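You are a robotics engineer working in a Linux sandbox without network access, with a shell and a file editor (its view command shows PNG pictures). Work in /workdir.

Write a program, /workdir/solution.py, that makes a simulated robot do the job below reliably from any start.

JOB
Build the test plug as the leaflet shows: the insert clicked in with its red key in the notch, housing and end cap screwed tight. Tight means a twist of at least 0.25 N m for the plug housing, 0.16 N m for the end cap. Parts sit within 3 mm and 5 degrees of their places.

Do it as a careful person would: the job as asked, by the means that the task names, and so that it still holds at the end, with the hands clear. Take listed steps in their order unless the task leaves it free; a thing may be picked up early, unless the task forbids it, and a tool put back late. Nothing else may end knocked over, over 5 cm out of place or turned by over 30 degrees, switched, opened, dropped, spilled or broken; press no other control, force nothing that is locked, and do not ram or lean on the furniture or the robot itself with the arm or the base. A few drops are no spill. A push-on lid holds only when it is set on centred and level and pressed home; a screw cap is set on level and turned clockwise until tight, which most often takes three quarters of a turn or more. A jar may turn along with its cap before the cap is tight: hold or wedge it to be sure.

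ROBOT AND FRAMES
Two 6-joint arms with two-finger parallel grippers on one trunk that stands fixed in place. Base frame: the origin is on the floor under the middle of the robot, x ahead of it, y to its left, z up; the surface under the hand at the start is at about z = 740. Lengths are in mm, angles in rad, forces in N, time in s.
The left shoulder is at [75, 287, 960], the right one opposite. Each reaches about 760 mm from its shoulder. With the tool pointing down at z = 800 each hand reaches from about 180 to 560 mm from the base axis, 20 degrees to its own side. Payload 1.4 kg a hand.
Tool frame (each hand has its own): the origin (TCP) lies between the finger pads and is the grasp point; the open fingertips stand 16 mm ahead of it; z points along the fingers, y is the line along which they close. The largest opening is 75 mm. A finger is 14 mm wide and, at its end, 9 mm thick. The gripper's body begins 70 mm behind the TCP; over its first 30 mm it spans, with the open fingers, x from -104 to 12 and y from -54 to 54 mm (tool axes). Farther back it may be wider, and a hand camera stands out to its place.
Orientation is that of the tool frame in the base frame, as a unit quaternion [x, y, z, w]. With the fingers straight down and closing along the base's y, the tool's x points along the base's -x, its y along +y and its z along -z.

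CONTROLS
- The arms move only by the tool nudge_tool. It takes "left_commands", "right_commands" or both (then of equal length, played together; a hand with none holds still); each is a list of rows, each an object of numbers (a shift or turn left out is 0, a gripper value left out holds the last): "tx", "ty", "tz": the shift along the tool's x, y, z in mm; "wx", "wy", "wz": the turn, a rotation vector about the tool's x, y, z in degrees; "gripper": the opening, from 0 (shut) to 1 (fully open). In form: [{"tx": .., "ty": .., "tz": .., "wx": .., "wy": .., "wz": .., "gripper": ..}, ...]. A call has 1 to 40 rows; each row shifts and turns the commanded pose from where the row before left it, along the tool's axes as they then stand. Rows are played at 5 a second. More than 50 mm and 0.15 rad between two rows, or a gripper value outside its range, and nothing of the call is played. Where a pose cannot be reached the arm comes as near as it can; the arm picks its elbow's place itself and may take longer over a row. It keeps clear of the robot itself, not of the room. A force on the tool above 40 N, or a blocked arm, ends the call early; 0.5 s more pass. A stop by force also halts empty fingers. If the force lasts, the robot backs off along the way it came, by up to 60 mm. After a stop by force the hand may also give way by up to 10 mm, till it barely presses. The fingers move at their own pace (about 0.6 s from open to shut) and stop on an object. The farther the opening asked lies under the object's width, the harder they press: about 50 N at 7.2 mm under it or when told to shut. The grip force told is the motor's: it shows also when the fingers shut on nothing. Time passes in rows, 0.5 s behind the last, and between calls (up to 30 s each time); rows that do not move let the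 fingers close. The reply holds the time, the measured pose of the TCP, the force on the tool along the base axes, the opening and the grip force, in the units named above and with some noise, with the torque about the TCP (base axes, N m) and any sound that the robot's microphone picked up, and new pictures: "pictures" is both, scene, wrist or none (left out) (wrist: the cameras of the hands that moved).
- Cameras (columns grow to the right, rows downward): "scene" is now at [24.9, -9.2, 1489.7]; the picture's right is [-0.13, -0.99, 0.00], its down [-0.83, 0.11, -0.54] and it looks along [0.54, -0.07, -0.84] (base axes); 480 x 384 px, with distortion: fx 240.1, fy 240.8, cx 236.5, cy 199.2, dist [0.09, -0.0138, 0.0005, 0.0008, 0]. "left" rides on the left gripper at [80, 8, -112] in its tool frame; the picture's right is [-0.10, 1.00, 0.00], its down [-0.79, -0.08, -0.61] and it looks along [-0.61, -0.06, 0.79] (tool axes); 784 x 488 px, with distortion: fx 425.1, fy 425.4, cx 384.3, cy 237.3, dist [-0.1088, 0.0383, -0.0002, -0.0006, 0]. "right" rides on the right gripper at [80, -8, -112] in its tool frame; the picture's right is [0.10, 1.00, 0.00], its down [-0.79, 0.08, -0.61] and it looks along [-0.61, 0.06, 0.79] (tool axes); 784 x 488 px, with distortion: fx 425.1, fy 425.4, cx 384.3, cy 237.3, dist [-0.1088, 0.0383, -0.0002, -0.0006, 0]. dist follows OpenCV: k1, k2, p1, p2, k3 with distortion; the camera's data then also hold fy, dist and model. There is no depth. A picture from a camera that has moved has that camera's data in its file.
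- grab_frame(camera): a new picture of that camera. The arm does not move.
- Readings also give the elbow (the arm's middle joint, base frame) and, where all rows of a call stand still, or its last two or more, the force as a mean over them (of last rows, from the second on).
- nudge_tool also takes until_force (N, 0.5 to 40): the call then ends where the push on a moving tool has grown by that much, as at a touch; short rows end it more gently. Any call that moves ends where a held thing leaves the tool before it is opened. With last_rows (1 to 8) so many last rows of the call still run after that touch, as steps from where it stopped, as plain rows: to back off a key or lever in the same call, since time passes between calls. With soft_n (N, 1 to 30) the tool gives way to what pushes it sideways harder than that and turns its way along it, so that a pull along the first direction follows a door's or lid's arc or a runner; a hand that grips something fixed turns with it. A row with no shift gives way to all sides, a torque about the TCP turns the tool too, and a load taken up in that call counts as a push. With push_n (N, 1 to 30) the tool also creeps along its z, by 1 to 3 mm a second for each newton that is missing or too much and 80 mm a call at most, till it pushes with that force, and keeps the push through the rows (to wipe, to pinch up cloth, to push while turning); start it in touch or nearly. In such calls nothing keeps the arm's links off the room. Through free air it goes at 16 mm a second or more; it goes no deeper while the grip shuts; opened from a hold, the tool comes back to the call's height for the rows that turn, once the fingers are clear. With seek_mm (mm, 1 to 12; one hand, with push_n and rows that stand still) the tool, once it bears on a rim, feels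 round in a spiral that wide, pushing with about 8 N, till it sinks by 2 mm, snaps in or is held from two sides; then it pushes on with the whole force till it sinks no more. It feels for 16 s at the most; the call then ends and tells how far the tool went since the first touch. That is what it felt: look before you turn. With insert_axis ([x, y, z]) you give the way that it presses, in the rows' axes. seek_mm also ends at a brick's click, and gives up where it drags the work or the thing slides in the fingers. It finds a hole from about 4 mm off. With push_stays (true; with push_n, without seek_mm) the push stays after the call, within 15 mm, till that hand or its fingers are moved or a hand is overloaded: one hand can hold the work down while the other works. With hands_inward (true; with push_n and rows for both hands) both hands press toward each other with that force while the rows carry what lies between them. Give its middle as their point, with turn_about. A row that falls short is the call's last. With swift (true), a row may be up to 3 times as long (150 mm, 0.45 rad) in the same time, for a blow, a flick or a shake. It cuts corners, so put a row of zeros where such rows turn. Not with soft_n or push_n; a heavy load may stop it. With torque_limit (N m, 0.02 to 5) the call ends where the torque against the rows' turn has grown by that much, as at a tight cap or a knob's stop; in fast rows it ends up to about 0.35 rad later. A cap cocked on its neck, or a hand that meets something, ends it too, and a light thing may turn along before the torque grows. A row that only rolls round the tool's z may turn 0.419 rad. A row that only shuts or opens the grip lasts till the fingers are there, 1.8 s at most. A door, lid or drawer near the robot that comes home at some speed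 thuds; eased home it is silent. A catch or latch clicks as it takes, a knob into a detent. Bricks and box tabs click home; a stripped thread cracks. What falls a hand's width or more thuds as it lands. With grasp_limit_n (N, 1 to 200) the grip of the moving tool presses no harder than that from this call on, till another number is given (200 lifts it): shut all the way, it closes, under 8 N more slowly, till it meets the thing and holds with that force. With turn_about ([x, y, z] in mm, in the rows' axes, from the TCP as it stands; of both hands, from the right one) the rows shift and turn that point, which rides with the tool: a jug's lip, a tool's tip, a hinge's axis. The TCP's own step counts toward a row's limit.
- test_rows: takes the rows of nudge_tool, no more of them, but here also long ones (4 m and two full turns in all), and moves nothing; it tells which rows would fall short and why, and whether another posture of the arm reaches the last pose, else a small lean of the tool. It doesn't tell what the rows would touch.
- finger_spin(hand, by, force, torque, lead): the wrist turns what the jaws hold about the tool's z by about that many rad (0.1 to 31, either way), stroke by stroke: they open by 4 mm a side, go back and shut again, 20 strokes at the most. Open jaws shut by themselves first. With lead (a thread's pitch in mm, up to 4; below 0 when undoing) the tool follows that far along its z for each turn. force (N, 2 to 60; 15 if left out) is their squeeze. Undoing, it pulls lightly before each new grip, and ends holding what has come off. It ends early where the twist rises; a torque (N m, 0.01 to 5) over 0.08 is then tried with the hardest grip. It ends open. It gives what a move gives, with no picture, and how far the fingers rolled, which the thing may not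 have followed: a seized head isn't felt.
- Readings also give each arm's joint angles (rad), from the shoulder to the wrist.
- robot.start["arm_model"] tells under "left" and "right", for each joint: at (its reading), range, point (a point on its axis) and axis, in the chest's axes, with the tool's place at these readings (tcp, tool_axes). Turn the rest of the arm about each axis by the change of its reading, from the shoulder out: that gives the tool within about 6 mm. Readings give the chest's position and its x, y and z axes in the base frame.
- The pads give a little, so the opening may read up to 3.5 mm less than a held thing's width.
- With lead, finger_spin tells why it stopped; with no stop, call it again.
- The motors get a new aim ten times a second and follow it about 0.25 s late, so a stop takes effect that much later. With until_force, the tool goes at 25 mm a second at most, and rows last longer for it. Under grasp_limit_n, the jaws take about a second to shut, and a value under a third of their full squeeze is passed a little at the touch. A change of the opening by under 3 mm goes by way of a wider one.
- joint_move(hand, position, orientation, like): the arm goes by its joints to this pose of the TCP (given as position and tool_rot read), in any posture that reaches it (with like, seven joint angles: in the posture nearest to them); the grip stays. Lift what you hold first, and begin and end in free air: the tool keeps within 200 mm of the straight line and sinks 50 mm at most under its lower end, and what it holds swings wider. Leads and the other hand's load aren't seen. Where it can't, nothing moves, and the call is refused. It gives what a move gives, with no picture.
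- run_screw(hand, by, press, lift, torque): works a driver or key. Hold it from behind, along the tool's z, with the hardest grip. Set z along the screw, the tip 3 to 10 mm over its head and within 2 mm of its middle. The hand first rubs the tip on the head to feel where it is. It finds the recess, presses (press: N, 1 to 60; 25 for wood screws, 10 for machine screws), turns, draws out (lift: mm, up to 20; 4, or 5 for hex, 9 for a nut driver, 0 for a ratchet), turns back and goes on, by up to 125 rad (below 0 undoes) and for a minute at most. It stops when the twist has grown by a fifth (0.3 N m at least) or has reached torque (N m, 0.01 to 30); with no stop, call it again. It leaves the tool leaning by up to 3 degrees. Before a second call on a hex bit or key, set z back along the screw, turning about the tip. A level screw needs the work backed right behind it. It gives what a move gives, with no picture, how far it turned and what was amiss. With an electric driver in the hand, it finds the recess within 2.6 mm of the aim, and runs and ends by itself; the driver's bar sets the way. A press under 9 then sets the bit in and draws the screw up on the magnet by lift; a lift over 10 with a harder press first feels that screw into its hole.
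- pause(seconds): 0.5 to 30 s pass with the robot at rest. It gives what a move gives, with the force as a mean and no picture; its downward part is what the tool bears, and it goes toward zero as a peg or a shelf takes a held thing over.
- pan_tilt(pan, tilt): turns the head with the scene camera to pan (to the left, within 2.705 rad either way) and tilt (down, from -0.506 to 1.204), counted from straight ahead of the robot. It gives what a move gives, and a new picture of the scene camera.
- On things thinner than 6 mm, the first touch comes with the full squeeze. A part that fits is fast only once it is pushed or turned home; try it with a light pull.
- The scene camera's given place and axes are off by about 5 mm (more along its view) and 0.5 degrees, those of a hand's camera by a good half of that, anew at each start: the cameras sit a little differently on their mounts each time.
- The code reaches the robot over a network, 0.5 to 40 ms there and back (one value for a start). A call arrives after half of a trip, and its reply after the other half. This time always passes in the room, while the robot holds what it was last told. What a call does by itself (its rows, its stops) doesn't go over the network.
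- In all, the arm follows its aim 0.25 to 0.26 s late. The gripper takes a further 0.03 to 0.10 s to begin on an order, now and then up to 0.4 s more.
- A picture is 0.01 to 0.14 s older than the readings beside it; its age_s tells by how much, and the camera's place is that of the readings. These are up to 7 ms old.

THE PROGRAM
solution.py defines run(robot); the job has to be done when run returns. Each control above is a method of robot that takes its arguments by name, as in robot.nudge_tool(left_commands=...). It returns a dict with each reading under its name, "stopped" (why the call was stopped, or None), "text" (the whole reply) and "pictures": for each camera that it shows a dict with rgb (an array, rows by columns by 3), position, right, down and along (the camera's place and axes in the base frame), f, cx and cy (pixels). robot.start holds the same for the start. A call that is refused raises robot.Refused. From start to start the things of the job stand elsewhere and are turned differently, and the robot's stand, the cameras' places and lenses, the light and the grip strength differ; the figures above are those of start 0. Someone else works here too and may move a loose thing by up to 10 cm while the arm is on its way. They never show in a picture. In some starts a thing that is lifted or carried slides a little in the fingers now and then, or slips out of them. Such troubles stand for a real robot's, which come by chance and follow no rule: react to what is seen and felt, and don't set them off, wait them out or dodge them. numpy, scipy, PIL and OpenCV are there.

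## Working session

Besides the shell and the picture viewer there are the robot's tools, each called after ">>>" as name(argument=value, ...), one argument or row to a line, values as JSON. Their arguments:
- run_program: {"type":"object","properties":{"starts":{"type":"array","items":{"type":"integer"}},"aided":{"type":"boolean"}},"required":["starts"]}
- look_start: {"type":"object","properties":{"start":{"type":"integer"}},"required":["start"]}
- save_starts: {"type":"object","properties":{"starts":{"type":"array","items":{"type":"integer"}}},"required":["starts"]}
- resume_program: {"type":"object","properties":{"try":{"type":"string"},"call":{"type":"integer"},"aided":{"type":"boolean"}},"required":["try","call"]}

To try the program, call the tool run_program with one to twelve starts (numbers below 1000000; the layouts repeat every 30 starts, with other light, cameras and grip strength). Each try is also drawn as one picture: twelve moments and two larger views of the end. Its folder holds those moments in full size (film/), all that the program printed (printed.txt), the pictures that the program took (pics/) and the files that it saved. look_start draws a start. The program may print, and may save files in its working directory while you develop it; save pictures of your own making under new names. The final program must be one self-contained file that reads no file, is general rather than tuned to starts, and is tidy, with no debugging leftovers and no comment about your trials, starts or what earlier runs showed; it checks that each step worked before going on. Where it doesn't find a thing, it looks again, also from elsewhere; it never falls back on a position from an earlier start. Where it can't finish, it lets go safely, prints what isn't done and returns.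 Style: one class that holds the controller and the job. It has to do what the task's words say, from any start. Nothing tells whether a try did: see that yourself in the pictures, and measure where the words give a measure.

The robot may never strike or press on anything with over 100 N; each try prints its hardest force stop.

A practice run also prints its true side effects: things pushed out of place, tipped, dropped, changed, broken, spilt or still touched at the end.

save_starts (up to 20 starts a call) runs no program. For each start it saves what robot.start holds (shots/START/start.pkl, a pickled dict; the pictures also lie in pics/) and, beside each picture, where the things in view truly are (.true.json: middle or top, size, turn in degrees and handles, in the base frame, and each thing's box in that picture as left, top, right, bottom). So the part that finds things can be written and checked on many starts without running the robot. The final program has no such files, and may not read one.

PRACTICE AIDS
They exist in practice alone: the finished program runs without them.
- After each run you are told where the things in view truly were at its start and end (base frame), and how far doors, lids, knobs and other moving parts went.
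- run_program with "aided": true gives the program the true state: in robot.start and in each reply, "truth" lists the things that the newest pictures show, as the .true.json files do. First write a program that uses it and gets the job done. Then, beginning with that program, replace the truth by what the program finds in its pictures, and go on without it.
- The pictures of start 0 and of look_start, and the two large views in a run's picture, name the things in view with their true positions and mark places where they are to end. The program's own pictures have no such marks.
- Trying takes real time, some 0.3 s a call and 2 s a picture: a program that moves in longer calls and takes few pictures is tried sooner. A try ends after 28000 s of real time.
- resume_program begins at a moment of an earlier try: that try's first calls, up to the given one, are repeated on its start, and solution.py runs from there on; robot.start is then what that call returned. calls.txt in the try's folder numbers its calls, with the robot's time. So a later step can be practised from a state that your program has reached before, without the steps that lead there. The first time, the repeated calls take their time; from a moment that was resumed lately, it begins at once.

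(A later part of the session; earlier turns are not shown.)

```bash
cd /workdir; cat dev/ctl.py
```

```text
import itertools
from room import *

HANDS = ("left", "right")
MOUNTS = {"left": frame((79.92, 7.87, -112.06), (-0.496, -0.5474, 1.6015)),
          "right": frame((80.08, -7.96, -111.48), (-0.5335, -0.4835, 1.4155))}
FOLDED = np.array([-1.0, -0.25, 1.75, 1.25, 1.57, 0.0])
SLOP = np.array([0.016, 0.025, 0.038, 0.028, 0.022, 0.022])
BODY = [block(frame(), 182, 430, 0, 910)] + [block(frame((60, y, 0)), 0, 0, 0, 1000, 90) for y in (-300, 300)]
WIDE = 75.0
PITCH = 1.5
BEYOND = 3.0
HOVER = 27.0


# For each part, in the leaflet's order. Heights are those of its foot: grip is measured from there, the others in the
# fixture's frame. It is lined up at the gate to within play, has gone on when it is below past, and is let go at rest.
PARTS = {
    "ring": SimpleNamespace(grip=4.0, gate=78.0, play=0.9, past=71.4, rest=65.5, score=0.42, torque=0),
    "insert": SimpleNamespace(grip=34.5, gate=78.0, play=0.7, past=66.0, rest=57.5, score=0.45, torque=0),
    "sleeve": SimpleNamespace(grip=13.0, gate=102.0, play=0.45, past=90.7, rest=87.7, score=0.63, torque=0),
    "housing": SimpleNamespace(grip=24.0, gate=114.0, play=0.9, past=71.4, rest=69.4, score=0.63, torque=0.5),
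    "cap": SimpleNamespace(grip=12.0, gate=130.0, play=0.8, past=122.0, rest=118.0, score=0.5, torque=0.4),
}


def grasps(name, extra=0.0):
    """Tool poses in a part's frame, by azimuth and tilt, that hold it across its axis."""
    height = PARTS[name].grip + extra + (name == "insert") * 5 * np.minimum(np.abs(TILTS), 0.45)
    return raised(pointing(AZIMUTHS[:, None], TILTS), height) @ frame((0, 0, -10))


def width_of(name):
    return 2 * SIZES[name][0]


def fingertips(name):
    return hand_balls(width_of(name))[:8, :3]


def upright(pose):
    """The pose turned by the shortest way till its z points up."""
    lean = np.cross(pose[:3, 2], UP)
    return frame(pose[:3, 3], unit(lean) * np.arccos(np.clip(pose[2, 2], -1, 1))) @ frame(rotvec=turn_of(pose))


def sits(pose, height):
    """Whether a pose in the fixture's frame is on its axis, upright, and at this height."""
    return pose is not None and np.linalg.norm(pose[:3, 3] - height * UP) < 2.4 and pose[2, 2] > np.cos(0.07)


def eased(length, last):
    """Marks from 0 to length, at most 1 apart, that gather speed and slow down again to steps of last."""
    for count in itertools.count(1):
        index = np.minimum(np.arange(count), 30)
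        steps = np.minimum(last * np.minimum(2.0 ** index, 1.3 ** index[::-1]), 1)
        if steps.sum() >= length:
            return np.r_[0, np.cumsum(steps)] * length / steps.sum()


def rows_along(arm, path, pace, finish):
    """Rows that lead through a list of true joint angles, by at most pace (mm) each and by finish at the end."""
    fine = np.vstack([np.linspace(a, b, 8, endpoint=False) for a, b in zip(path, path[1:])] + [path[-1]])
    poses = chain(arm, fine)[0]
    gaps = gap_between(poses[:-1], poses[1:])
    length = np.r_[0, np.cumsum(np.maximum(np.linalg.norm(gaps[:, :3], axis=1) / pace,
                                           np.linalg.norm(gaps[:, 3:], axis=1) / min(0.135, pace / 100)) + 1e-9)]
    marks = eased(length[-1], finish / pace)
    poses = chain(arm, np.stack([np.interp(marks, length, angles) for angles in (fine - arm.errors).T], axis=1))[0]
    steps = inverse(poses[:-1]) @ poses[1:]
    return [dict(zip(("tx", "ty", "tz", "wx", "wy", "wz"), row.tolist()))
            for row in np.hstack([steps[:, :3, 3], np.degrees(turn_of(steps))])]


def partway(start, end, part):
    """The poses at a part (or parts) of the straight way from one pose to another."""
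    step = np.asarray(part)[..., None] * gap_between(start, end)
    return frame(start[:3, 3] + step[..., :3], step[..., 3:]) @ frame(rotvec=turn_of(start))


def cheapest(cost):
    return np.unravel_index(np.argmin(cost), cost.shape)


class PlugBuilder:
    """Builds the test plug. Steps that go wrong raise RuntimeError, and are then tried again from a new look."""

    def __init__(self, robot):
        self.robot, self.reading = robot, robot.start
        chest = frame_of_axes(self.reading["chest position"], self.reading["chest axes"])
        self.arms = {hand: make_arm(self.reading["arm_model"][hand], chest) for hand in HANDS}
        for hand, arm in self.arms.items():
            arm.mount = find_mount(make_view(self.reading["pictures"][hand]), MOUNTS[hand], self.opening(hand))
            arm.sightings, arm.slack, arm.acquainted = [], np.eye(4), False
        self.bench = None
        self.built, self.loose, self.known, self.shunned = {}, {}, {}, {}
        self.hand, self.held, self.astray, self.clicked = HANDS[0], None, False, False
        self.random, self.setbacks = np.random.default_rng(0), 0

    # Moving

    def opening(self, hand):
        return self.reading[hand + "_gripper_width"]

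    def joints(self, hand):
        """The arm's true joint angles, from the finer reading of the tool's pose."""
        arm, scale = self.arms[hand], np.array([1, 1, 1, 100, 100, 100])
        read = frame(self.reading[hand + "_position"], Rotation.from_quat(self.reading[hand + "_tool_rot"]).as_rotvec())
        joints = np.array(self.reading[hand + "_joint angles"])[arm.used]
        tools, _, motion = chain(arm, joints[None])
        motion = motion[0] * scale
        return joints + arm.errors + np.linalg.solve(motion @ motion.T + 400 * np.eye(6),
                                                     motion @ (gap_between(tools[0], read) * scale))

    def tool(self, hand):
        arm = self.arms[hand]
        return chain(arm, self.joints(hand)[None])[0][0] @ arm.slack

    def send(self, hand, rows, **options):
        for first in range(0, len(rows), 40):
            self.reading = self.robot.nudge_tool(**{hand + "_commands": rows[first:first + 40]}, **options)
            text = self.reading["text"]
            if "snap" in text or "pop" in text:
                self.clicked = text.rfind("snap") > text.rfind("pop")
            if self.held and self.opening(hand) < width_of(self.held.name) - 7:
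                name, self.held = self.held.name, None
                self.astray = np.linalg.norm((self.tool(hand) - self.bench.fixture)[:2, 3]) < 110
                raise RuntimeError(f"the {name} slipped out of the fingers")
            if "out of reach" in text:
                raise RuntimeError(f"the {hand} arm fell short")
            if self.reading["stopped"]:
                if "torque_limit" in options and "torque" in self.reading["stopped"]:
                    return
                raise RuntimeError(f"the {hand} arm was stopped: {self.reading['stopped']}")

    def follow(self, hand, path, pace=40.0, finish=4.0, opening=None, rest=0, **options):
        """Moves through a list of true joint angles."""
        rows = rows_along(self.arms[hand], np.vstack([self.joints(hand), path]), pace, finish)
        if opening is not None:
            rows[0]["gripper"] = min(opening / WIDE, 1.0)
        self.send(hand, rows + [{}] * rest, **options)

    def line(self, hand, goal, start=None):
        """Joint angles along the straight way to a pose, as far as the arm can follow it, and whether it can."""
        arm, seed = self.arms[hand], self.joints(hand) if start is None else start
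        here = chain(arm, seed[None])[0][0]
        gap = gap_between(here, goal)
        count = 2 + int(max(np.linalg.norm(gap[:3]) / 15, np.linalg.norm(gap[3:]) / 0.1))
        path, reached = solve(arm, partway(here, goal, np.linspace(0, 1, count)[1:]), seed, 0.01)
        return path, reached.all()

    def glide(self, hand, goal, pace=8.0):
        path, reached = self.line(hand, goal @ inverse(self.arms[hand].slack))
        if not reached:
            raise RuntimeError(f"the {hand} arm does not reach")
        self.follow(hand, path, pace, 0.8)

    def swoop(self, hand, goal, senses=None, slop=SLOP):
        """Comes to a pose slowly from above.

        The joints stick, so each comes in the sense in which it will turn next, as the tool goes on down, and in the
        same sense every time. Returns these senses.
        """
        arm, here = self.arms[hand], self.joints(hand)
        (above, there), reached = solve(arm, raised(goal @ inverse(arm.slack), [15, 0]), here, 0.01)
        if not reached.all():
            raise RuntimeError(f"the {hand} arm does not reach")
        senses = np.where(there > above, 1, -1) if senses is None else senses
        back = there - senses * np.maximum(senses * (there - above), slop)
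        self.send(hand, rows_along(arm, [here, back], 7, 3) + rows_along(arm, [back, above, there], 3, 0.5) + [{}])
        return senses

    def settle(self, hand, goal, tolerance=1.5, tries=4):
        """Makes up for what the soft joints have left of the way to a pose."""
        for _ in range(tries):
            gap, nearer = gap_between(self.tool(hand), goal), partway(self.tool(hand), goal, 0.9)
            if np.linalg.norm(gap * (0.7, 0.7, 1, 30, 30, 30)) < tolerance:
                return
            if gap[2] > 0.7 * tolerance:
                self.swoop(hand, nearer, slop=0)
            else:
                self.glide(hand, nearer, 3)

    def lift(self, hand, height, pace=12.0):
        goal = raised(self.tool(hand) @ inverse(self.arms[hand].slack), height)
        self.follow(hand, self.line(hand, goal)[0], pace, pace / 3)

    def grip(self, hand, opening):
        self.send(hand, [{"gripper": min(opening / WIDE, 1.0)}, {}])

    def top(self):
        return max([RIM] + [z + SIZES[name][1] for name, z in self.built.items()]) + 55 * self.astray

    def obstacles(self, without=None):
        """What stands on the bench. The fixture counts as high as it is built, unless the hand is to work on it."""
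        bench = self.bench
        things = BODY + [block(bench.leaflet @ frame(rotvec=(0, -SHEET_LEAN, 0)) @ frame((-55, 0, 0)), 59, 216, -60, 303),
                         block(bench.fixture, 31, 37, 0, BLOCK + 1), block(bench.fixture, 41, 30, 0, 27)]
        things += [block(bench.board @ frame((0, side * 740, 0)), 500, 300, 0, 120) for side in (-1, 1)]
        if without != "plug":
            things += [block(bench.fixture, 0, 0, 0, min(self.top(), top), radius) for radius, top in ((22, 98), (18, 190))]
        for name, pose in self.loose.items():
            if name != without:
                sure = pose is self.known.get(name)
                radius, height = SIZES["housing" if name == "sleeve" and not sure else name]
                doubt = 1 if sure else 6
                things.append(block(pose, 0, 0, -doubt, height + doubt, radius + doubt))
        return things

    def ground(self):
        """The bench, the fixture's plate and its bolts, the peg board and the rails across its middle."""
        board, ring = self.bench.board, self.known.get("ring")
        rails = board if ring is None or ring[2, 3] < TABLE + 12 else frame((ring[:3, 3] - board[:3, 3]) * (1, 1, 0)) @ board
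        return [block(frame(), 2000, 2000, 0, TABLE), block(board, BOARD[0], BOARD[1], -50, BOARD[2]),
                block(rails, 31, 15, 0, RAILS + 3), block(self.bench.fixture, 52, 67, -50, PLATE + 2)
                ] + [block(self.bench.fixture @ frame(bolt), 0, 0, 0, 16, 9) for bolt in grid_of((-38, 38), (-53, 53), [0])]

    def room(self, hand, joints, balls, obstacles):
        """For rows of joint angles: how far the hand (or other balls) and the forearm stay from the obstacles."""
        poses, places, _ = chain(self.arms[hand], joints)
        forearm = places[:, 3:4] + np.array([0, 0.25, 0.5, 0.75])[:, None] * (places[:, 2:3] - places[:, 3:4])
        points = np.float32(np.concatenate([apply(poses, balls[:, :3]), forearm], axis=1))
        return (clearance(points, obstacles) - np.r_[balls[:, 3], [52] * 4]).min(axis=1)

    def travel(self, hand, goal, opening=None):
        """Goes to joint angles by the lowest way that keeps clear of everything. A part is carried low and slowly."""
        arm, start = self.arms[hand], self.joints(hand)
        balls, floor, dip = hand_balls(max(self.opening(hand), opening or 0)), [block(frame(), 2000, 2000, 0, TABLE + 55)], 0
        if self.held:
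            balls = np.vstack([balls, np.pad(hull_of(self.held.name, self.held.pose)[::3], ((0, 0), (0, 1)))])
            floor, dip = self.ground(), 6
        rises, ways = 14.0 * np.arange(-dip, 16), []
        up, down = (solve(arm, raised(chain(arm, joints[None])[0][0], rises), joints, 0.01)[0] for joints in (start, goal))
        stages = np.arange(5 + int(np.linalg.norm((goal - start) * (30, 30, 25, 15, 15, 10))))
        for fold in (0, 0.3, 0.6, 1):
            over = np.linspace(up, down, len(stages))
            folding = fold * np.minimum(1, 1.3 * np.sin(np.pi * stages / stages[-1]))
            over[..., 1:] += (FOLDED[1:] - over[..., 1:]) * folding[:, None, None]
            gaps = self.room(hand, over.reshape(-1, 6), balls, self.obstacles() + floor).reshape(len(stages), -1)
            levels = np.argmax(np.minimum(gaps, 19) - 0.03 * rises, axis=1)
            levels[[0, -1]] = np.maximum(levels[[0, -1]], dip)
            levels = np.max(levels - np.maximum(np.abs(stages - stages[:, None]) - 2, 0), axis=1)
            ways.append((gaps[stages, levels].min(), np.vstack([up[dip:levels[0]], over[stages, levels], down[dip:levels[-1]][::-1], goal])))
            if ways[-1][0] > 12:
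                break
        gap, way = max(ways, key=lambda way: way[0])
        if gap < 0:
            raise RuntimeError(f"there is no clear way for the {hand} arm")
        arm.slack = np.eye(4)
        self.follow(hand, way, 20 if self.held else 40, opening=opening, rest=1)

    def travel_to(self, hand, pose, opening=None):
        joints, reached = solve(self.arms[hand], pose[None], margin=0.02)
        if not reached[0]:
            raise RuntimeError(f"the {hand} arm does not reach")
        self.travel(hand, joints[0], opening)

    def park(self, hand):
        """Folds the arm away to its side, out of the head camera's view."""
        joints = self.joints(hand)
        if np.abs(joints - FOLDED).max() < 0.2:
            return
        if self.bench is None:
            self.follow(hand, [np.r_[joints[0], FOLDED[1:]], FOLDED])
        else:
            self.travel(hand, FOLDED)

    def engage(self, hand):
        """Clears the other arm away and gets this one ready for work."""
        self.park(HANDS[hand == HANDS[0]])
        self.hand = hand
        if not self.arms[hand].acquainted:
            self.acquaint(hand)

    def strain(self, poses, opening, obstacles, lift=30):
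        """A cost for each hand and tool pose: infinite where the arm cannot work there, higher where room is short."""
        flat, balls = poses.reshape(-1, 4, 4), hand_balls(opening)
        cost = np.full((len(HANDS), len(flat)), np.inf)
        for row, (hand, arm) in zip(cost, self.arms.items()):
            outward = flat[:, :3, 3] - arm.points[0]
            index = np.flatnonzero((np.linalg.norm(outward, axis=1) < 780) & (flat[:, 2, 2] < -0.56))
< truncated lines 282-647 >
... self.locate(name)
        raise RuntimeError(f"the {name} could not be brought to the fixture")

    # Building

    def sight_held(self, hand, view):
        """Fits the held part in a picture, and hides it there. A poorer fit than before starts a wider search."""
        held, tool = self.held, self.tool(hand)
        result = refit(view, held.name, tool @ held.pose, 2, 1.5, 1.5, 0.03, self.bench.fixture)
        if result.merit < held.score - 0.12:
            wide = refit(view, held.name, tool @ held.pose, 10, 5, 6, 0.15, self.bench.fixture)
            result = wide if wide.merit > result.merit + 0.04 else result
        self.trace("held", view, {held.name: result})
        if result.merit > 0.4:
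            held.pose, held.score = inverse(tool) @ result.pose, result.merit
        hide(view, hull_of(held.name, inverse(view.pose) @ tool @ held.pose), 3)

    def measure(self, hand):
        """The held part's pose in the fixture's frame, from a new picture."""
        view = self.look(hand)
        self.sight_held(hand, view)
        if not self.sight_fixture(hand, view):
            raise RuntimeError("the fixture does not show in the hand's picture")
        pose = inverse(self.bench.fixture) @ self.tool(hand) @ self.held.pose
        self.trace("measure", None, pose)
        return pose

    def line_up(self, hand, goal, pose, senses):
        """Brings the held part from one pose in the fixture's frame to another. Returns the pose reached, and senses."""
        name = self.held.name
        for gain in (1, 1, 0.7, 0.6, 0.6, 0.6, 0.6):
            move = self.bench.fixture @ partway(pose, goal, gain) @ inverse(self.bench.fixture @ pose)
            senses = self.swoop(hand, move @ self.tool(hand), senses)
            pose = self.measure(hand)
            gap = gap_between(pose, goal)
            if gain < 1 and np.linalg.norm(gap[:3]) > 6:
                raise RuntimeError(f"the {name} could not be lined up")
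            if (np.hypot(*gap[:2]) < PARTS[name].play and abs(gap[2]) < 3 and np.hypot(*gap[3:5]) < 0.03
                    and (name != "insert" or abs(gap[5]) < 0.025)):
                break
        return pose, senses

    def set_on(self, hand):
        """Lowers the held part into its place. Where it catches, it is lifted and lined up anew, a little aside."""
        name, part = self.held.name, PARTS[self.held.name]
        self.held.tries += 1
        spins = frame(rotvec=np.outer([0] if name == "insert" else AZIMUTHS, UP))
        poses = self.bench.fixture @ frame(part.rest * UP) @ spins @ inverse(self.held.pose)
        cost = self.strain(poses, width_of(name) + 14, self.obstacles("plug"), part.gate + 15 - part.rest)[HANDS.index(hand)]
        if np.isinf(cost.min()):
            raise RuntimeError(f"the {name} does not sit right in the fingers")
        best = np.argmin(cost + 0.3 * sum(np.minimum(np.roll(cost, step), 2) for step in (-1, 1, 2, 3)))
        self.travel_to(hand, raised(poses[best], part.gate + 12 - part.rest))
        pose, senses, drift = self.measure(hand), None, np.zeros(3)
        ahead = unit(apply(inverse(self.bench.fixture) @ poses[best], (-1000, 0, 0)) * (1, 1, 0))
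        for along, aside in ((0, 0), (0, 0), (1, 0), (-1, 0), (0, 0.8), (0, -0.8), (2, 0), (-2, 0)):
            place = part.gate * UP + 1.2 * part.play * (along * ahead + aside * np.cross(UP, ahead)) - drift
            start, senses = self.line_up(hand, frame(place) @ spins[best], pose, senses)
            stroke = start[2, 3] - part.rest + BEYOND
            self.lift(hand, -stroke, 2.5)
            pose = self.measure(hand)
            if pose[2, 3] > part.past and np.hypot(*pose[:2, 3]) < 2 * part.play:
                stroke += 8
                self.lift(hand, -8, 2.5)
                pose = self.measure(hand)
            if pose[2, 3] < part.past:
                return
            drift += (np.clip(pose[:3, 3] - start[:3, 3], -2, 2) * (1, 1, 0) - drift) * 0.7 * (name == "housing")
            self.lift(hand, stroke + 15, 5)
            pose = raised(start, 15)
        raise RuntimeError(f"the {name} would not go on")

    def click_in(self, hand):
        """Presses the insert home, twisting it to and fro while its key rests on the rim. Returns the extra stroke."""
        pressed = 0.0
        for twist in np.radians([0, 4, -8, 12, -16, 20, -24, 28, -32, 36]):
            if twist:
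                self.swing(hand, twist, pace=2)
            self.lift(hand, -7 * (pressed < 10), 3)
            pressed += 7 * (pressed < 10)
            if self.clicked or self.measure(hand)[2, 3] < 54:
                break
        else:
            raise RuntimeError("the insert's key did not find the notch")
        while not self.clicked and pressed < 45:
            self.lift(hand, -5, 3)
            pressed += 5
        if not self.clicked:
            raise RuntimeError("the insert did not click in")
        return pressed

    def swing(self, hand, angle, sink=0.0, pace=40.0, **options):
        """Turns the tool about the plug's axis, sinking by so much a turn. Returns the angle that it was sent."""
        arm, fixture = self.arms[hand], self.bench.fixture
        angles = np.linspace(0, angle, 2 + int(abs(angle) / 0.1))[1:, None]
        poses = fixture @ frame(angles * sink / (2 * np.pi) * UP, angles * UP) @ inverse(fixture) @ self.tool(hand)
        joints = self.joints(hand)
        roll = np.sign(chain(arm, joints[None])[2][0, 5, 5]) * np.eye(6)[5]
        path, reached = solve(arm, poses @ inverse(arm.slack), joints + angles * roll, 0.03)
        count = np.cumprod(reached).sum()
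        if count:
            self.follow(hand, path[:count], pace, pace / 2.5, **options)
        return angles[count - 1, 0] if count else 0.0

    def choose_stroke(self, name):
        """The hand, the first grasp and the angle of the longest clockwise stroke round a screwed part."""
        holds = grasps(name, 1.0)[:, :7]
        poses = self.bench.fixture @ frame(self.built[name] * UP) @ holds
        cost, first = (self.strain(poses, width_of(name) + 16, self.obstacles("plug"), lift) for lift in (5, HOVER + 3))
        steps = np.cumprod([np.roll(cost < 4 + min(self.setbacks, 3), step, axis=1) for step in range(16)], axis=0).sum(axis=0)
        merit = np.where((steps > 2) & np.isfinite(first), steps - 10 * TILTS[:7], -np.inf)
        merit[HANDS.index(self.hand)] += 1.5
        best = cheapest(-merit)
        self.trace("stroke", None, (HANDS[best[0]], best, steps[best]))
        if np.isinf(merit[best]):
            raise RuntimeError(f"neither hand can turn the {name}")
        return HANDS[best[0]], holds[best[1:]], (steps[best] - 1) * AZIMUTHS[1]

    def turn(self, hand, name, stroke):
        """Turns the gripped part clockwise by a stroke at most. Returns the angle, and whether the part is tight."""
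        start, torque = self.tool(hand), PARTS[name].torque

        def turned():
            return (0.5 - turn_of(upright(self.tool(hand) @ inverse(start)))[2]) % (2 * np.pi) - 0.5

        while stroke - turned() > 0.12:
            if not self.swing(hand, turned() - stroke, PITCH, torque_limit=0.25) or not self.reading["stopped"]:
                break
            for _ in range(8):
                if not self.swing(hand, -0.045, rest=3):
                    return turned(), False
                self.trace("torque", None, (np.degrees(turned()), self.reading[hand + "_moment"]))
                if self.reading[hand + "_moment"][2] > torque:
                    return turned(), True
        return turned(), False

    def screw(self, name):
        """Screws a part down, stroke by stroke, till it is tight."""
        hand, hold, stroke = self.choose_stroke(name)
        self.engage(hand)
        opening = width_of(name) + 16
        self.travel_to(hand, self.bench.fixture @ frame((self.built[name] + HOVER) * UP) @ hold, opening)
        self.sight_fixture(hand, self.look(hand))
        total = 0.0
        while total < 7 * 2 * np.pi:
            goal = self.bench.fixture @ frame(self.built[name] * UP) @ hold
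            self.glide(hand, goal)
            self.settle(hand, goal, 2.5, 3)
            self.grip(hand, 0)
            if abs(self.opening(hand) + 1.5 - width_of(name)) > 3.5:
                raise RuntimeError(f"the fingers missed the {name} on the fixture")
            angle, tight = self.turn(hand, name, stroke)
            self.trace("turned", None, (np.degrees(angle), np.degrees(total + angle), self.reading[hand + "_moment"]))
            self.grip(hand, opening)
            if tight:
                self.built[name] = SEATS[name]
                return
            total += max(angle, 0.3)
            self.built[name] = max(SEATS[name], self.built[name] - angle * PITCH / (2 * np.pi))
            self.swing(hand, angle)
        raise RuntimeError(f"the {name} did not come tight")

    def sight_built(self, view, name, heights):
        """The pose of a part on the fixture, in the fixture's frame, if a hand's picture shows it near such a height."""
        rest = SimpleNamespace(**{**vars(view), "hidden": view.hidden.copy()})
        hide(rest, hull_of(name, inverse(view.pose) @ self.bench.fixture @ frame(heights[0] * UP)), 3)
        if not self.sight_fixture(self.hand, rest, without=name):
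            return None
        view.pose, fixture = rest.pose, self.bench.fixture
        for doubts in ((3, 1, 3, 0.04), (14, 6, 6, 0.3)):
            result = max((refit(view, name, fixture @ frame(height * UP), *doubts, fixture) for height in heights),
                         key=lambda result: result.merit)
            self.trace("inspect", view, {name: result})
            pose = inverse(fixture) @ result.pose
            if result.merit > PARTS[name].score - 0.06 and pose[2, 3] > SEATS[name] - 4:
                self.trace("measure", None, pose)
                return pose
        return None

    def survey(self, name, heights, view=None):
        """Looks for a part on the fixture, from other sides too unless it sits right. Returns its pose there, or None."""
        used, pose = [], None
        for _ in range(3):
            view = view or self.view_place(apply(self.bench.fixture, heights[0] * UP), 200, used)
            seen = view and self.sight_built(view, name, heights)
            pose = pose if seen is None else seen
            if sits(pose, heights[0]):
                break
            used, view = used + [self.tool(self.hand)], None
        return pose

    def inspect(self, name, felt):
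        """Withdraws from the fixture and makes sure that the part sits where it should, unless it was felt to and is hidden."""
        self.lift(self.hand, max(SIZES[name][1] - PARTS[name].grip, 0) + 25)
        pose = self.survey(name, [self.built[name]], self.look(self.hand))
        if not (sits(pose, self.built[name]) or felt and (pose is None or name == "insert")):
            del self.built[name]
            self.astray = True
            raise RuntimeError(f"the {name} does not sit where it should")

    def retrieve(self, name):
        """Deals with a part that may have fallen or caught on the fixture: it is left if it sits right, or taken up."""
        part = PARTS[name]
        height = part.rest if part.torque else SEATS[name]
        pose = self.survey(name, [height, SEATS[name] if part.torque else part.rest, part.past + 2])
        if name != "insert" and pose is not None and sits(pose, np.clip(pose[2, 3], SEATS[name], height)):
            self.built[name] = np.clip(pose[2, 3], SEATS[name], height)
        elif pose is not None:
            self.known[name] = self.bench.fixture @ pose
            poses = self.known[name] @ grasps(name)
            cost = self.strain(poses, width_of(name) + 16, self.obstacles("plug")) + self.mating_cost(name) + 8 * np.abs(poses[..., 2, 1])
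            if np.isinf(cost.min()):
                raise RuntimeError(f"neither hand can get at the {name}")
            best = cheapest(cost)
            self.engage(HANDS[best[0]])
            self.pick(self.hand, name, poses[best[1:]])
        self.astray = False

    def install(self, name):
        if self.astray:
            self.retrieve(name)
        if name not in self.built:
            if not self.held:
                self.fetch(name)
            hand, self.clicked = self.hand, False
            self.set_on(hand)
            pressed = BEYOND + (self.click_in(hand) if name == "insert" else 0)
            self.built[name] = PARTS[name].rest if PARTS[name].torque else SEATS[name]
            self.held = None
            self.lift(hand, 0.7 * pressed)
            self.grip(hand, width_of(name) + 14)
            self.inspect(name, self.clicked)
        if PARTS[name].torque:
            self.screw(name)
            self.inspect(name, True)

    def put_away(self):
        hand, name = self.hand, self.held.name
        poses = frame(self.free_spots(name))[:, None] @ frame(rotvec=np.outer(AZIMUTHS, UP))
        standing, level = poses @ inverse(self.held.pose), poses @ pointing(0, 0) @ frame(-self.held.pose[:3, 3])
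        for poses in (self.lowered(standing), self.lowered(level)):
            cost = self.strain(poses, width_of(name) + 16, self.obstacles(), 25)[HANDS.index(hand)]
            if np.isfinite(cost.min()):
                return self.put_down(hand, poses[cheapest(cost)])
        raise RuntimeError(f"there is no place to put the {name} down")

    def recover(self):
        """Gets back to free air. A held part is put down, unless it has failed to go on only once."""
        hand = self.hand
        if not self.held:
            self.grip(hand, np.clip(self.opening(hand) + 12, 45, WIDE))
        self.lift(hand, np.clip(TABLE + 210 - self.tool(hand)[2, 3], 0, 50), 8)
        if self.held and self.held.tries != 1:
            self.put_away()

    def leave(self):
        """Empties the hand and folds the arm away."""
        if self.held:
            self.put_away()
        self.park(self.hand)

    def attempt(self, step, tries):
        """Runs a step till it works, recovering in between. Returns the last trouble, or None."""
        for self.setbacks in range(tries):
            try:
                if self.setbacks:
                    self.recover()
                step()
                return None
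            except (RuntimeError, self.robot.Refused) as error:
                trouble = str(error)
                self.trace("ERROR", None, trouble)
        return trouble

    def build(self):
        trouble, todo = self.attempt(self.find_bench, 2), list(PARTS)
        while todo and not trouble:
            trouble = self.attempt(lambda: self.install(todo[0]), 8)
            todo = todo[not trouble:]
        if self.attempt(self.leave, 4) and self.held:
            self.attempt(lambda: self.release(self.hand), 1)
        if trouble:
            print(f"Not done: {', '.join(todo)} ({trouble}).")

    def trace(self, *args):
        pass
```

```bash
cd /workdir; sed -n 276,470p dev/ctl.py
```

```text
        """A cost for each hand and tool pose: infinite where the arm cannot work there, higher where room is short."""
        flat, balls = poses.reshape(-1, 4, 4), hand_balls(opening)
        cost = np.full((len(HANDS), len(flat)), np.inf)
        for row, (hand, arm) in zip(cost, self.arms.items()):
            outward = flat[:, :3, 3] - arm.points[0]
            index = np.flatnonzero((np.linalg.norm(outward, axis=1) < 780) & (flat[:, 2, 2] < -0.56))
            joints, reached = solve(arm, flat[index], margin=0.1)
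            index, joints = index[reached], joints[reached]
            if len(index):
                spare = [solve(arm, frame(further * unit(outward[index] * (1, 1, 0)) + lift * UP) @ flat[index], joints, 0.04)[1]
                         for further in (3, 18)]
                gap, height, body = (self.room(hand, joints, balls, some) for some in (obstacles, self.ground(), BODY))
                gap = np.minimum(gap, body - 10)
                tight = np.minimum(joints - arm.low - arm.errors, arm.high + arm.errors - joints).min(axis=1)
                row[index] = np.where(spare[0] & (gap > 0) & (height > -3), 3 * ~spare[1] + 6 * share(gap, 14, 0) ** 2
                                      + 4 * share(height, 4, -3) + share(tight, 0.3, 0.1), np.inf)
        cost += self.random.uniform(0, min(self.setbacks, 3), cost.shape)
        return cost.reshape((len(HANDS),) + poses.shape[:-2])

    # Looking

    def look(self, hand):
        arm = self.arms[hand]
        view = make_view(self.robot.grab_frame(camera=hand)["pictures"][hand])
        view.pose = self.tool(hand) @ arm.mount
        hide_gripper(view, arm.mount, self.opening(hand))
        return view

    def look_from_head(self):
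        for hand in (self.hand,) + HANDS:
            self.park(hand)
        view = make_view(self.robot.grab_frame(camera="scene")["pictures"]["scene"])
        view.pose[:3, 3] += self.bench.shift if self.bench else 0
        return view

    def find_bench(self):
        """Finds the peg board, the fixture, the leaflet and the bench's edge, turning the head if need be."""
        for pan in (None, 0.0, -0.5, 0.5, -0.25, 0.25):
            if pan is not None:
                self.robot.pan_tilt(pan=pan, tilt=1.0)
            view = self.look_from_head()
            board, board_rating = find_board(view)
            fixture, fixture_rating = find_fixture(view, board @ frame((190, 0, FOOT)), (130, 260, np.pi), (8, 8, 0.13))
            leaflet, leaflet_rating = find_leaflet(view, board)
            if board_rating > 0.7 and fixture_rating > 0.72 and leaflet_rating > 0.2:
                self.bench = SimpleNamespace(board=board, fixture=fixture, leaflet=leaflet, shift=np.zeros(3),
                                             brink=find_brink(view, board, fixture)[0], first=fixture)
                return
        raise RuntimeError("the fixture and its peg board were not found")

    def note_spots(self, view):
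        """Takes the places of the loose parts from a picture; a known pose is kept where it agrees."""
        hide_scenery(view, self.bench.fixture, self.bench.leaflet, self.top())
        names = [name for name in PARTS if name not in self.built]
        for name, (pose, rating) in find_spots(view, self.bench, names, self.shunned, self.known).items():
            if name in self.known and np.linalg.norm((middle_of(name, self.known[name]) - pose[:3, 3])[:2]) < 30:
                self.loose[name] = self.known[name]
            elif rating > 0.06:
                self.loose[name] = pose

    def blindness(self, poses, target, without=None):
        """A cost for each tool pose, higher where something stands between the hand's camera and a point."""
        eyes = (poses @ MOUNTS["left"])[..., None, :3, 3]
        points = np.float32(target + np.linspace(0.3, 0.9, 9)[:, None] * (eyes - target))
        return 4 * share(clearance(points, self.obstacles(without)).min(axis=-1), 15, 0)

    def viewpoints(self, target, distance, used):
        """Tool poses from which a hand's camera sees a point, and a cost for each hand and pose, higher near used ones."""
        tilts = np.radians([0, 12, 25, 38])[:, None]
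        sight = apply(MOUNTS["left"], distance * unit([0, -0.12, 1])) * (1, 0, 1)
        poses = frame(target) @ pointing(AZIMUTHS, tilts) @ frame(-sight)
        cost = self.strain(poses, WIDE, [(pose, half + 8, radius) for pose, half, radius in self.obstacles()], 0)
        for pose in used:
            cost += 5 * share(np.linalg.norm(turn_of(poses @ inverse(pose)), axis=-1), 1.3, 0)
        return poses, cost + 3 * tilts + self.blindness(poses, target)

    def view_place(self, target, distance, used=()):
        """A picture of a point, from the hand that gets to it best."""
        poses, cost = self.viewpoints(target, distance, used)
        cost[HANDS.index(self.hand)] -= 1
        if np.isinf(cost.min()):
            return None
        best = cheapest(cost)
        self.engage(HANDS[best[0]])
        self.travel_to(self.hand, poses[best[1:]], WIDE)
        return self.look(self.hand)

    def sight_fixture(self, hand, view, wide=False, without=None):
        """Fits the fixture in a hand's picture, and so learns where the hand truly is."""
        arm, guess = self.arms[hand], self.bench.fixture

        def outline(eye):
            return fixture_outline(eye, {name: z for name, z in self.built.items() if name != without})

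        if wide:
            guess = find_fixture(view, guess, (55, 55, 0.2), (4, 4, 0.05))[0]
            fits = [snap(view, outline, guess @ frame(rotvec=turn * UP), 9, (15, 15, 15, 0.08, 0.08, 0.08), RIM) for turn in (0, np.pi)]
        else:
            fits = [snap(view, outline, guess, 9, (5, 5, 5, 0.02, 0.02, 0.02), RIM, 1)]
            if fits[0].score < 0.72:
                fits.append(snap(view, outline, guess, 14, (12, 12, 12, 0.05, 0.05, 0.05), RIM, 3))
        best = max(fits, key=lambda result: result.merit)
        self.trace("fixture", view, best, outline)
        if best.score < 0.5 or best.share < 0.2:
            return False
        if wide and best is fits[1]:
            self.bench.fixture = self.bench.fixture @ frame(rotvec=np.pi * UP)
            self.bench.first = self.bench.first @ frame(rotvec=np.pi * UP)
        seen, joints = inverse(best.pose) @ self.tool(hand), self.joints(hand) - arm.errors
        if best.share > 0.6 and all(np.abs(joints - earlier).max() > 0.25 for earlier, _ in arm.sightings):
            arm.sightings.append((joints, seen))
            self.calibrate()
        arm.slack = inverse(chain(arm, self.joints(hand)[None])[0][0]) @ self.bench.fixture @ seen
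        view.pose = self.tool(hand) @ arm.mount
        return True

    def calibrate(self):
        """Finds the errors of the joints' readings and the fixture's place that agree best with all sightings."""
        bench = self.bench

        def misfit(values):
            fixture = frame(values[12:15]) @ bench.first @ frame(rotvec=values[15] * UP)
            gaps = [gap_between(chain(arm, np.array([joints for joints, _ in arm.sightings]) + errors)[0],
                                fixture @ np.array([seen for _, seen in arm.sightings])) / (1.2, 1.2, 1.2, 0.006, 0.006, 0.006)
                    for arm, errors in zip(self.arms.values(), (values[:6], values[6:12])) if arm.sightings]
            return np.r_[np.vstack(gaps).ravel(), values / np.r_[[0.02, 0.02, 0.02, 0.04, 0.04, 0.04] * 2, 8, 8, 1, 0.03]]

        values = least_squares(misfit, np.zeros(16), loss="soft_l1", f_scale=2, x_scale="jac").x
        for arm, errors in zip(self.arms.values(), (values[:6], values[6:12])):
            arm.errors = errors
        move = frame(np.r_[values[12:14], 0] - bench.shift)
        bench.board, bench.leaflet, bench.brink = move @ bench.board, move @ bench.leaflet, move @ bench.brink
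        for pose in {id(pose): pose for pose in [*self.loose.values(), *self.known.values()]}.values():
            pose[:] = move @ pose
        bench.fixture = frame(values[12:15]) @ bench.first @ frame(rotvec=values[15] * UP)
        bench.shift = np.r_[values[12:14], 0]

    def acquaint(self, hand):
        """Looks at the fixture from several sides, till the errors of this arm are known."""
        arm, visited = self.arms[hand], []
        while len(arm.sightings) < 3 and len(visited) < 6:
            poses, cost = self.viewpoints(apply(self.bench.fixture, (0, 0, BLOCK)), 250 + 25 * (len(visited) // 3), visited)
            cost = cost[HANDS.index(hand)]
            if np.isinf(cost.min()):
                break
            visited.append(poses[cheapest(cost)])
            self.travel_to(hand, visited[-1], WIDE)
            self.sight_fixture(hand, self.look(hand), wide=True)
        arm.acquainted = True

    def support(self, name, place):
        """The height of what a part at this place rests on."""
        x, y = np.abs(apply(inverse(self.bench.board), place)[:2])
        if name == "ring" and x < 25 and y < 18:
            return TABLE + RAILS
        return TABLE + BOARD[2] * (x < BOARD[0] and y < BOARD[1])

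    def note(self, name, pose):
        """Keeps a part's pose, set down on what it rests on."""
        level = pose[2, 2] > np.cos(0.07)
        pose = upright(pose) if level else pose
        floor = self.support(name, middle_of(name, pose)) if level or abs(pose[2, 2]) < 0.05 else TABLE + 1
        self.loose[name] = self.known[name] = raised(pose, floor - hull_of(name, pose)[:, 2].min())

    def identify(self, view, name, place):
        """The best fit of a part near a place. If the other grey part stands there, that is noted and left out."""
        result, twin = recognise(view, name, place, 42), TWINS.get(name)
        self.trace("examine", view, {name: result})
        if twin and twin not in self.built:
            other = recognise(view, twin, place, 42)
            self.trace("twin", view, {twin: other})
            if other.merit > max(result.merit, PARTS[twin].score):
                self.note(twin, other.pose)
                hide(view, hull_of(twin, inverse(view.pose) @ other.pose), 3)
                result = recognise(view, name, place, 42)
                self.trace("again", view, {name: result})
        return result

    def examine(self, name):
        """Looks closely at the place where a part is thought to be. Returns whether it is there."""
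        spot = middle_of(name, self.loose[name])
        place, used = spot.copy(), []
        for _ in range(2):
            place[2] = self.support(name, place)
            view = self.view_place(place + 15 * UP, 215, used)
            if view is None:
                break
            result = self.identify(view, name, place + (1 if place[2] == TABLE else -1) * UP)
            if result.merit > PARTS[name].score:
                self.note(name, result.pose)
                return True
            if result.merit < PARTS[name].score - 0.12:
                break
            place, used = (place + middle_of(name, result.pose)) / 2, [self.tool(self.hand)]
        self.shunned.setdefault(name, []).append(spot)
```

```bash
cd /workdir; sed -n 470,652p dev/ctl.py
```

```text
        self.shunned.setdefault(name, []).append(spot)
        if self.known.get(name) is self.loose.pop(name):
            del self.known[name]
        elif name in self.known:
            self.loose[name] = self.known[name]
        return False

    def search_from_hands(self, name):
        """Looks over the bench from nearby, for a part that the head camera does not show."""
        for x, y in ((150, 130), (150, -130), (30, 220), (30, -220), (-40, 80), (-40, -80), (220, 0), (70, 0)):
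            view = self.view_place(apply(self.bench.board, (x, y, 0)), 300)
            if view is not None:
                pose, rating = find_spots(view, self.bench, [name], self.shunned, {})[name]
                if rating > 0.25:
                    self.loose[name] = pose
                    if self.examine(name):
                        return True
        return False

    def locate(self, name):
        """Finds a part. The two grey parts are told apart first, since the tall one must not be overlooked."""
        for _ in range(5):
            self.note_spots(self.look_from_head())
            if all([self.examine(other) for other in TWINS if other != name and self.loose.get(other) is not self.known.get(other)]):
                if name not in self.loose:
                    break
                if self.examine(name):
                    return
        if not (name in self.loose and self.examine(name) or self.search_from_hands(name)):
            self.shunned.pop(name, None)
            self.astray = True
            raise RuntimeError(f"the {name} was not found")

    # Fetching

    def mating_cost(self, name):
        """For each hand and grasp, the cost of setting the part on with it."""
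        part = PARTS[name]
        cost = self.strain(self.bench.fixture @ frame(part.rest * UP) @ grasps(name), width_of(name) + 14,
                           self.obstacles("plug"), part.gate + 12 - part.rest)
        cost += np.where((TILTS > -0.3) & (TILTS < 0.55), 6 * np.abs(TILTS), np.inf)
        if name == "insert":
            return cost + 2 * share(np.cos(AZIMUTHS), -0.7, 0.3)[:, None]
        return np.broadcast_to(cost.min(axis=1, keepdims=True), cost.shape)

    def free_spots(self, name):
        """Clear places on the bench round the fixture, the nearest first and well apart."""
        fixture, steps = self.bench.fixture[:3, 3], np.arange(-240, 241, 15.0)
        places = grid_of(steps, steps, [0]) + (*fixture[:2], TABLE)
        gap = clearance(np.float32(places + 3 * UP), self.obstacles(name) + self.ground()[1:])
        places = places[(gap > 30 + SIZES[name][0]) & (apply(inverse(self.bench.brink), places)[:, 0] < -60)]
        spots = []
        for place in places[np.argsort(np.linalg.norm(places - fixture, axis=1))]:
            if all(np.linalg.norm(place - other) > 70 for other in spots):
                spots.append(place)
        return spots[:10]

    def plan(self, name, aside):
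        """The hand, the grasp and, if the part is to go aside or needs another grasp, where to put it down. Or None."""
        pose, opening, obstacles = self.known[name], width_of(name) + 16, self.obstacles(name)
        railed = name == "ring" and pose[2, 3] > TABLE + 12
        poses = pose @ grasps(name, 1.5 * (name == "ring" and not railed))
        take = self.strain(poses, opening, obstacles, 15) + self.blindness(poses, middle_of(name, pose), name)
        take += 8 * np.abs(poses[..., 2, 1]) + 4 * (1 + poses[..., 2, 2])
        take += 25 * railed * (poses[..., :3, 1] @ self.bench.board[:3, 0]) ** 2
        mate = self.mating_cost(name)
        best = cheapest(take + mate)
        plans = [(np.inf if aside else (take + mate)[best], best, None)]
        if plans[0][0] > 9 and np.isfinite(take).any():
            plans += self.detours(name, take, mate)
        cost, (hand, azimuth, tilt), put = min(plans, key=lambda plan: plan[0])
        self.trace("plan", None, (name, cost, HANDS[hand], np.degrees(AZIMUTHS[azimuth]), np.degrees(TILTS[tilt]), put))
        return (HANDS[hand], poses[azimuth, tilt], put) if np.isfinite(cost) else None

    def detours(self, name, take, mate):
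        """Plans that stand the part on a free spot or, failing that, lay it there so that it can be stood up next."""
        opening, obstacles, plans = width_of(name) + 16, self.obstacles(name), []
        holds, turns = grasps(name, 1.5 * (name == "ring")), range(len(AZIMUTHS))
        for spot in self.free_spots(name):
            poses = frame(spot) @ holds
            stand = self.strain(poses, opening, obstacles, 15)
            for turn in turns:
                then = 7 + (np.roll(stand, -turn, axis=1) + mate).min()
                for slop in range(-2, 3):
                    cost = take + np.roll(stand, (-turn, -slop), axis=(1, 2)) + 1.5 * abs(slop) + then
                    best = cheapest(cost)
                    plans.append((cost[best], best, np.roll(poses, (-turn, -slop), axis=(0, 1))[best[1:]]))
        if np.isfinite([plan[0] for plan in plans]).any() or name == "ring":
            return plans
        for spot in self.free_spots(name)[:6]:
            for lying in resting_poses(name)[2][::3]:
                poses = frame(spot) @ lying @ holds[::len(AZIMUTHS) // 2]
                lie = self.strain(poses, opening, obstacles, 15)
                then = 20 + lie[..., np.abs(TILTS) < 0.95].min()
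                for side in (0, 1):
                    for slop in range(-2, 3):
                        cost = take + np.roll(lie[:, side, None], -slop, axis=2) + 1.5 * abs(slop) + then
                        best = cheapest(cost)
                        plans.append((cost[best], best, np.roll(poses[side], -slop, axis=0)[best[2]]))
        return plans

    def pick(self, hand, name, goal):
        """Takes a part with the tool at about this pose, making sure on the way that it is still there."""
        pose = self.known[name].copy()
        self.travel_to(hand, raised(goal, 12) @ frame((0, 0, -35)), width_of(name) + 16)
        for span, back, least in ((18, 22, PARTS[name].score - 0.1), (5, 0, 0.35), (4, 0, 0.3)):
            view = self.look(hand)
            result = refit(view, name, pose, span, 0.5 * span + 1, 3, 0.04)
            self.trace("pick " + name, view, {name: result})
            if result.merit < least:
                raise RuntimeError(f"the {name} is no longer where it was seen")
            move = frame(apply(result.pose, PARTS[name].grip * UP) - apply(pose, PARTS[name].grip * UP))
            pose, goal = move @ pose, move @ goal
            if span > 4:
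                self.glide(hand, goal @ frame((0, 0, -back)))
        self.settle(hand, goal)
        self.grip(hand, 0)
        held = inverse(self.tool(hand)) @ pose
        if abs(self.opening(hand) + 1.5 - width_of(name)) > 3.5:
            raise RuntimeError(f"the fingers missed the {name}")
        self.held = SimpleNamespace(name=name, pose=frame((0, -apply(held, PARTS[name].grip * UP)[1], 0)) @ held, score=1.0, tries=0)
        for notes in (self.loose, self.known, self.shunned):
            notes.pop(name, None)
        self.lift(hand, 25, 8)

    def release(self, hand):
        name, self.held = self.held.name, None
        self.grip(hand, width_of(name) + 14)

    def lowered(self, poses, floor=TABLE):
        """Tool poses moved up or down till the held part, or else a fingertip, is just on the floor."""
        points = np.vstack([hull_of(self.held.name, self.held.pose), fingertips(self.held.name) + UP])
        return raised(poses, floor - apply(poses, points)[..., 2].min(axis=-1))

    def put_down(self, hand, goal):
        """Sets the held part down on the bench, with the tool turned as at this pose and over it."""
        name = self.held.name
        self.travel_to(hand, raised(goal, 25))
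        self.sight_held(hand, self.look(hand))
        goal = self.lowered(goal, TABLE - 1.5)
        self.glide(hand, goal, 5)
        self.settle(hand, goal, 2.5, 2)
        self.loose[name] = self.tool(hand) @ self.held.pose
        self.release(hand)
        self.lift(hand, 35)

    def take(self, name, aside=False):
        """Picks a part up, and puts it down elsewhere if that is the plan. Returns whether a hand could get at it."""
        plan = self.plan(name, aside)
        if plan and not self.arms[plan[0]].acquainted:
            self.engage(plan[0])
            plan = self.plan(name, aside)
        if plan:
            hand, goal, put = plan
            self.engage(hand)
            self.pick(hand, name, goal)
            if put is not None:
                self.put_down(hand, put)
        return bool(plan)

    def make_room(self, name, within):
        """Sets aside the nearest other part within a distance of this one. Returns whether it did."""
        gaps = {other: np.linalg.norm(middle_of(other, pose) - middle_of(name, self.known[name])) for other, pose in self.loose.items()}
        return any(other != name and gaps[other] < within and self.examine(other) and self.take(other, aside=True)
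                   for other in sorted(gaps, key=gaps.get))

    def fetch(self, name):
        """Gets a part into a hand that can set it on."""
        self.locate(name)
        if self.setbacks > 2:
            self.make_room(name, 70)
        for _ in range(5):
            if not (self.take(name) or self.make_room(name, 150)):
                raise RuntimeError(f"neither hand can get at the {name}")
            if self.held:
                return
            if not self.examine(name):
                self.locate(name)
        raise RuntimeError(f"the {name} could not be brought to the fixture")

    # Building

    def sight_held(self, hand, view):
```

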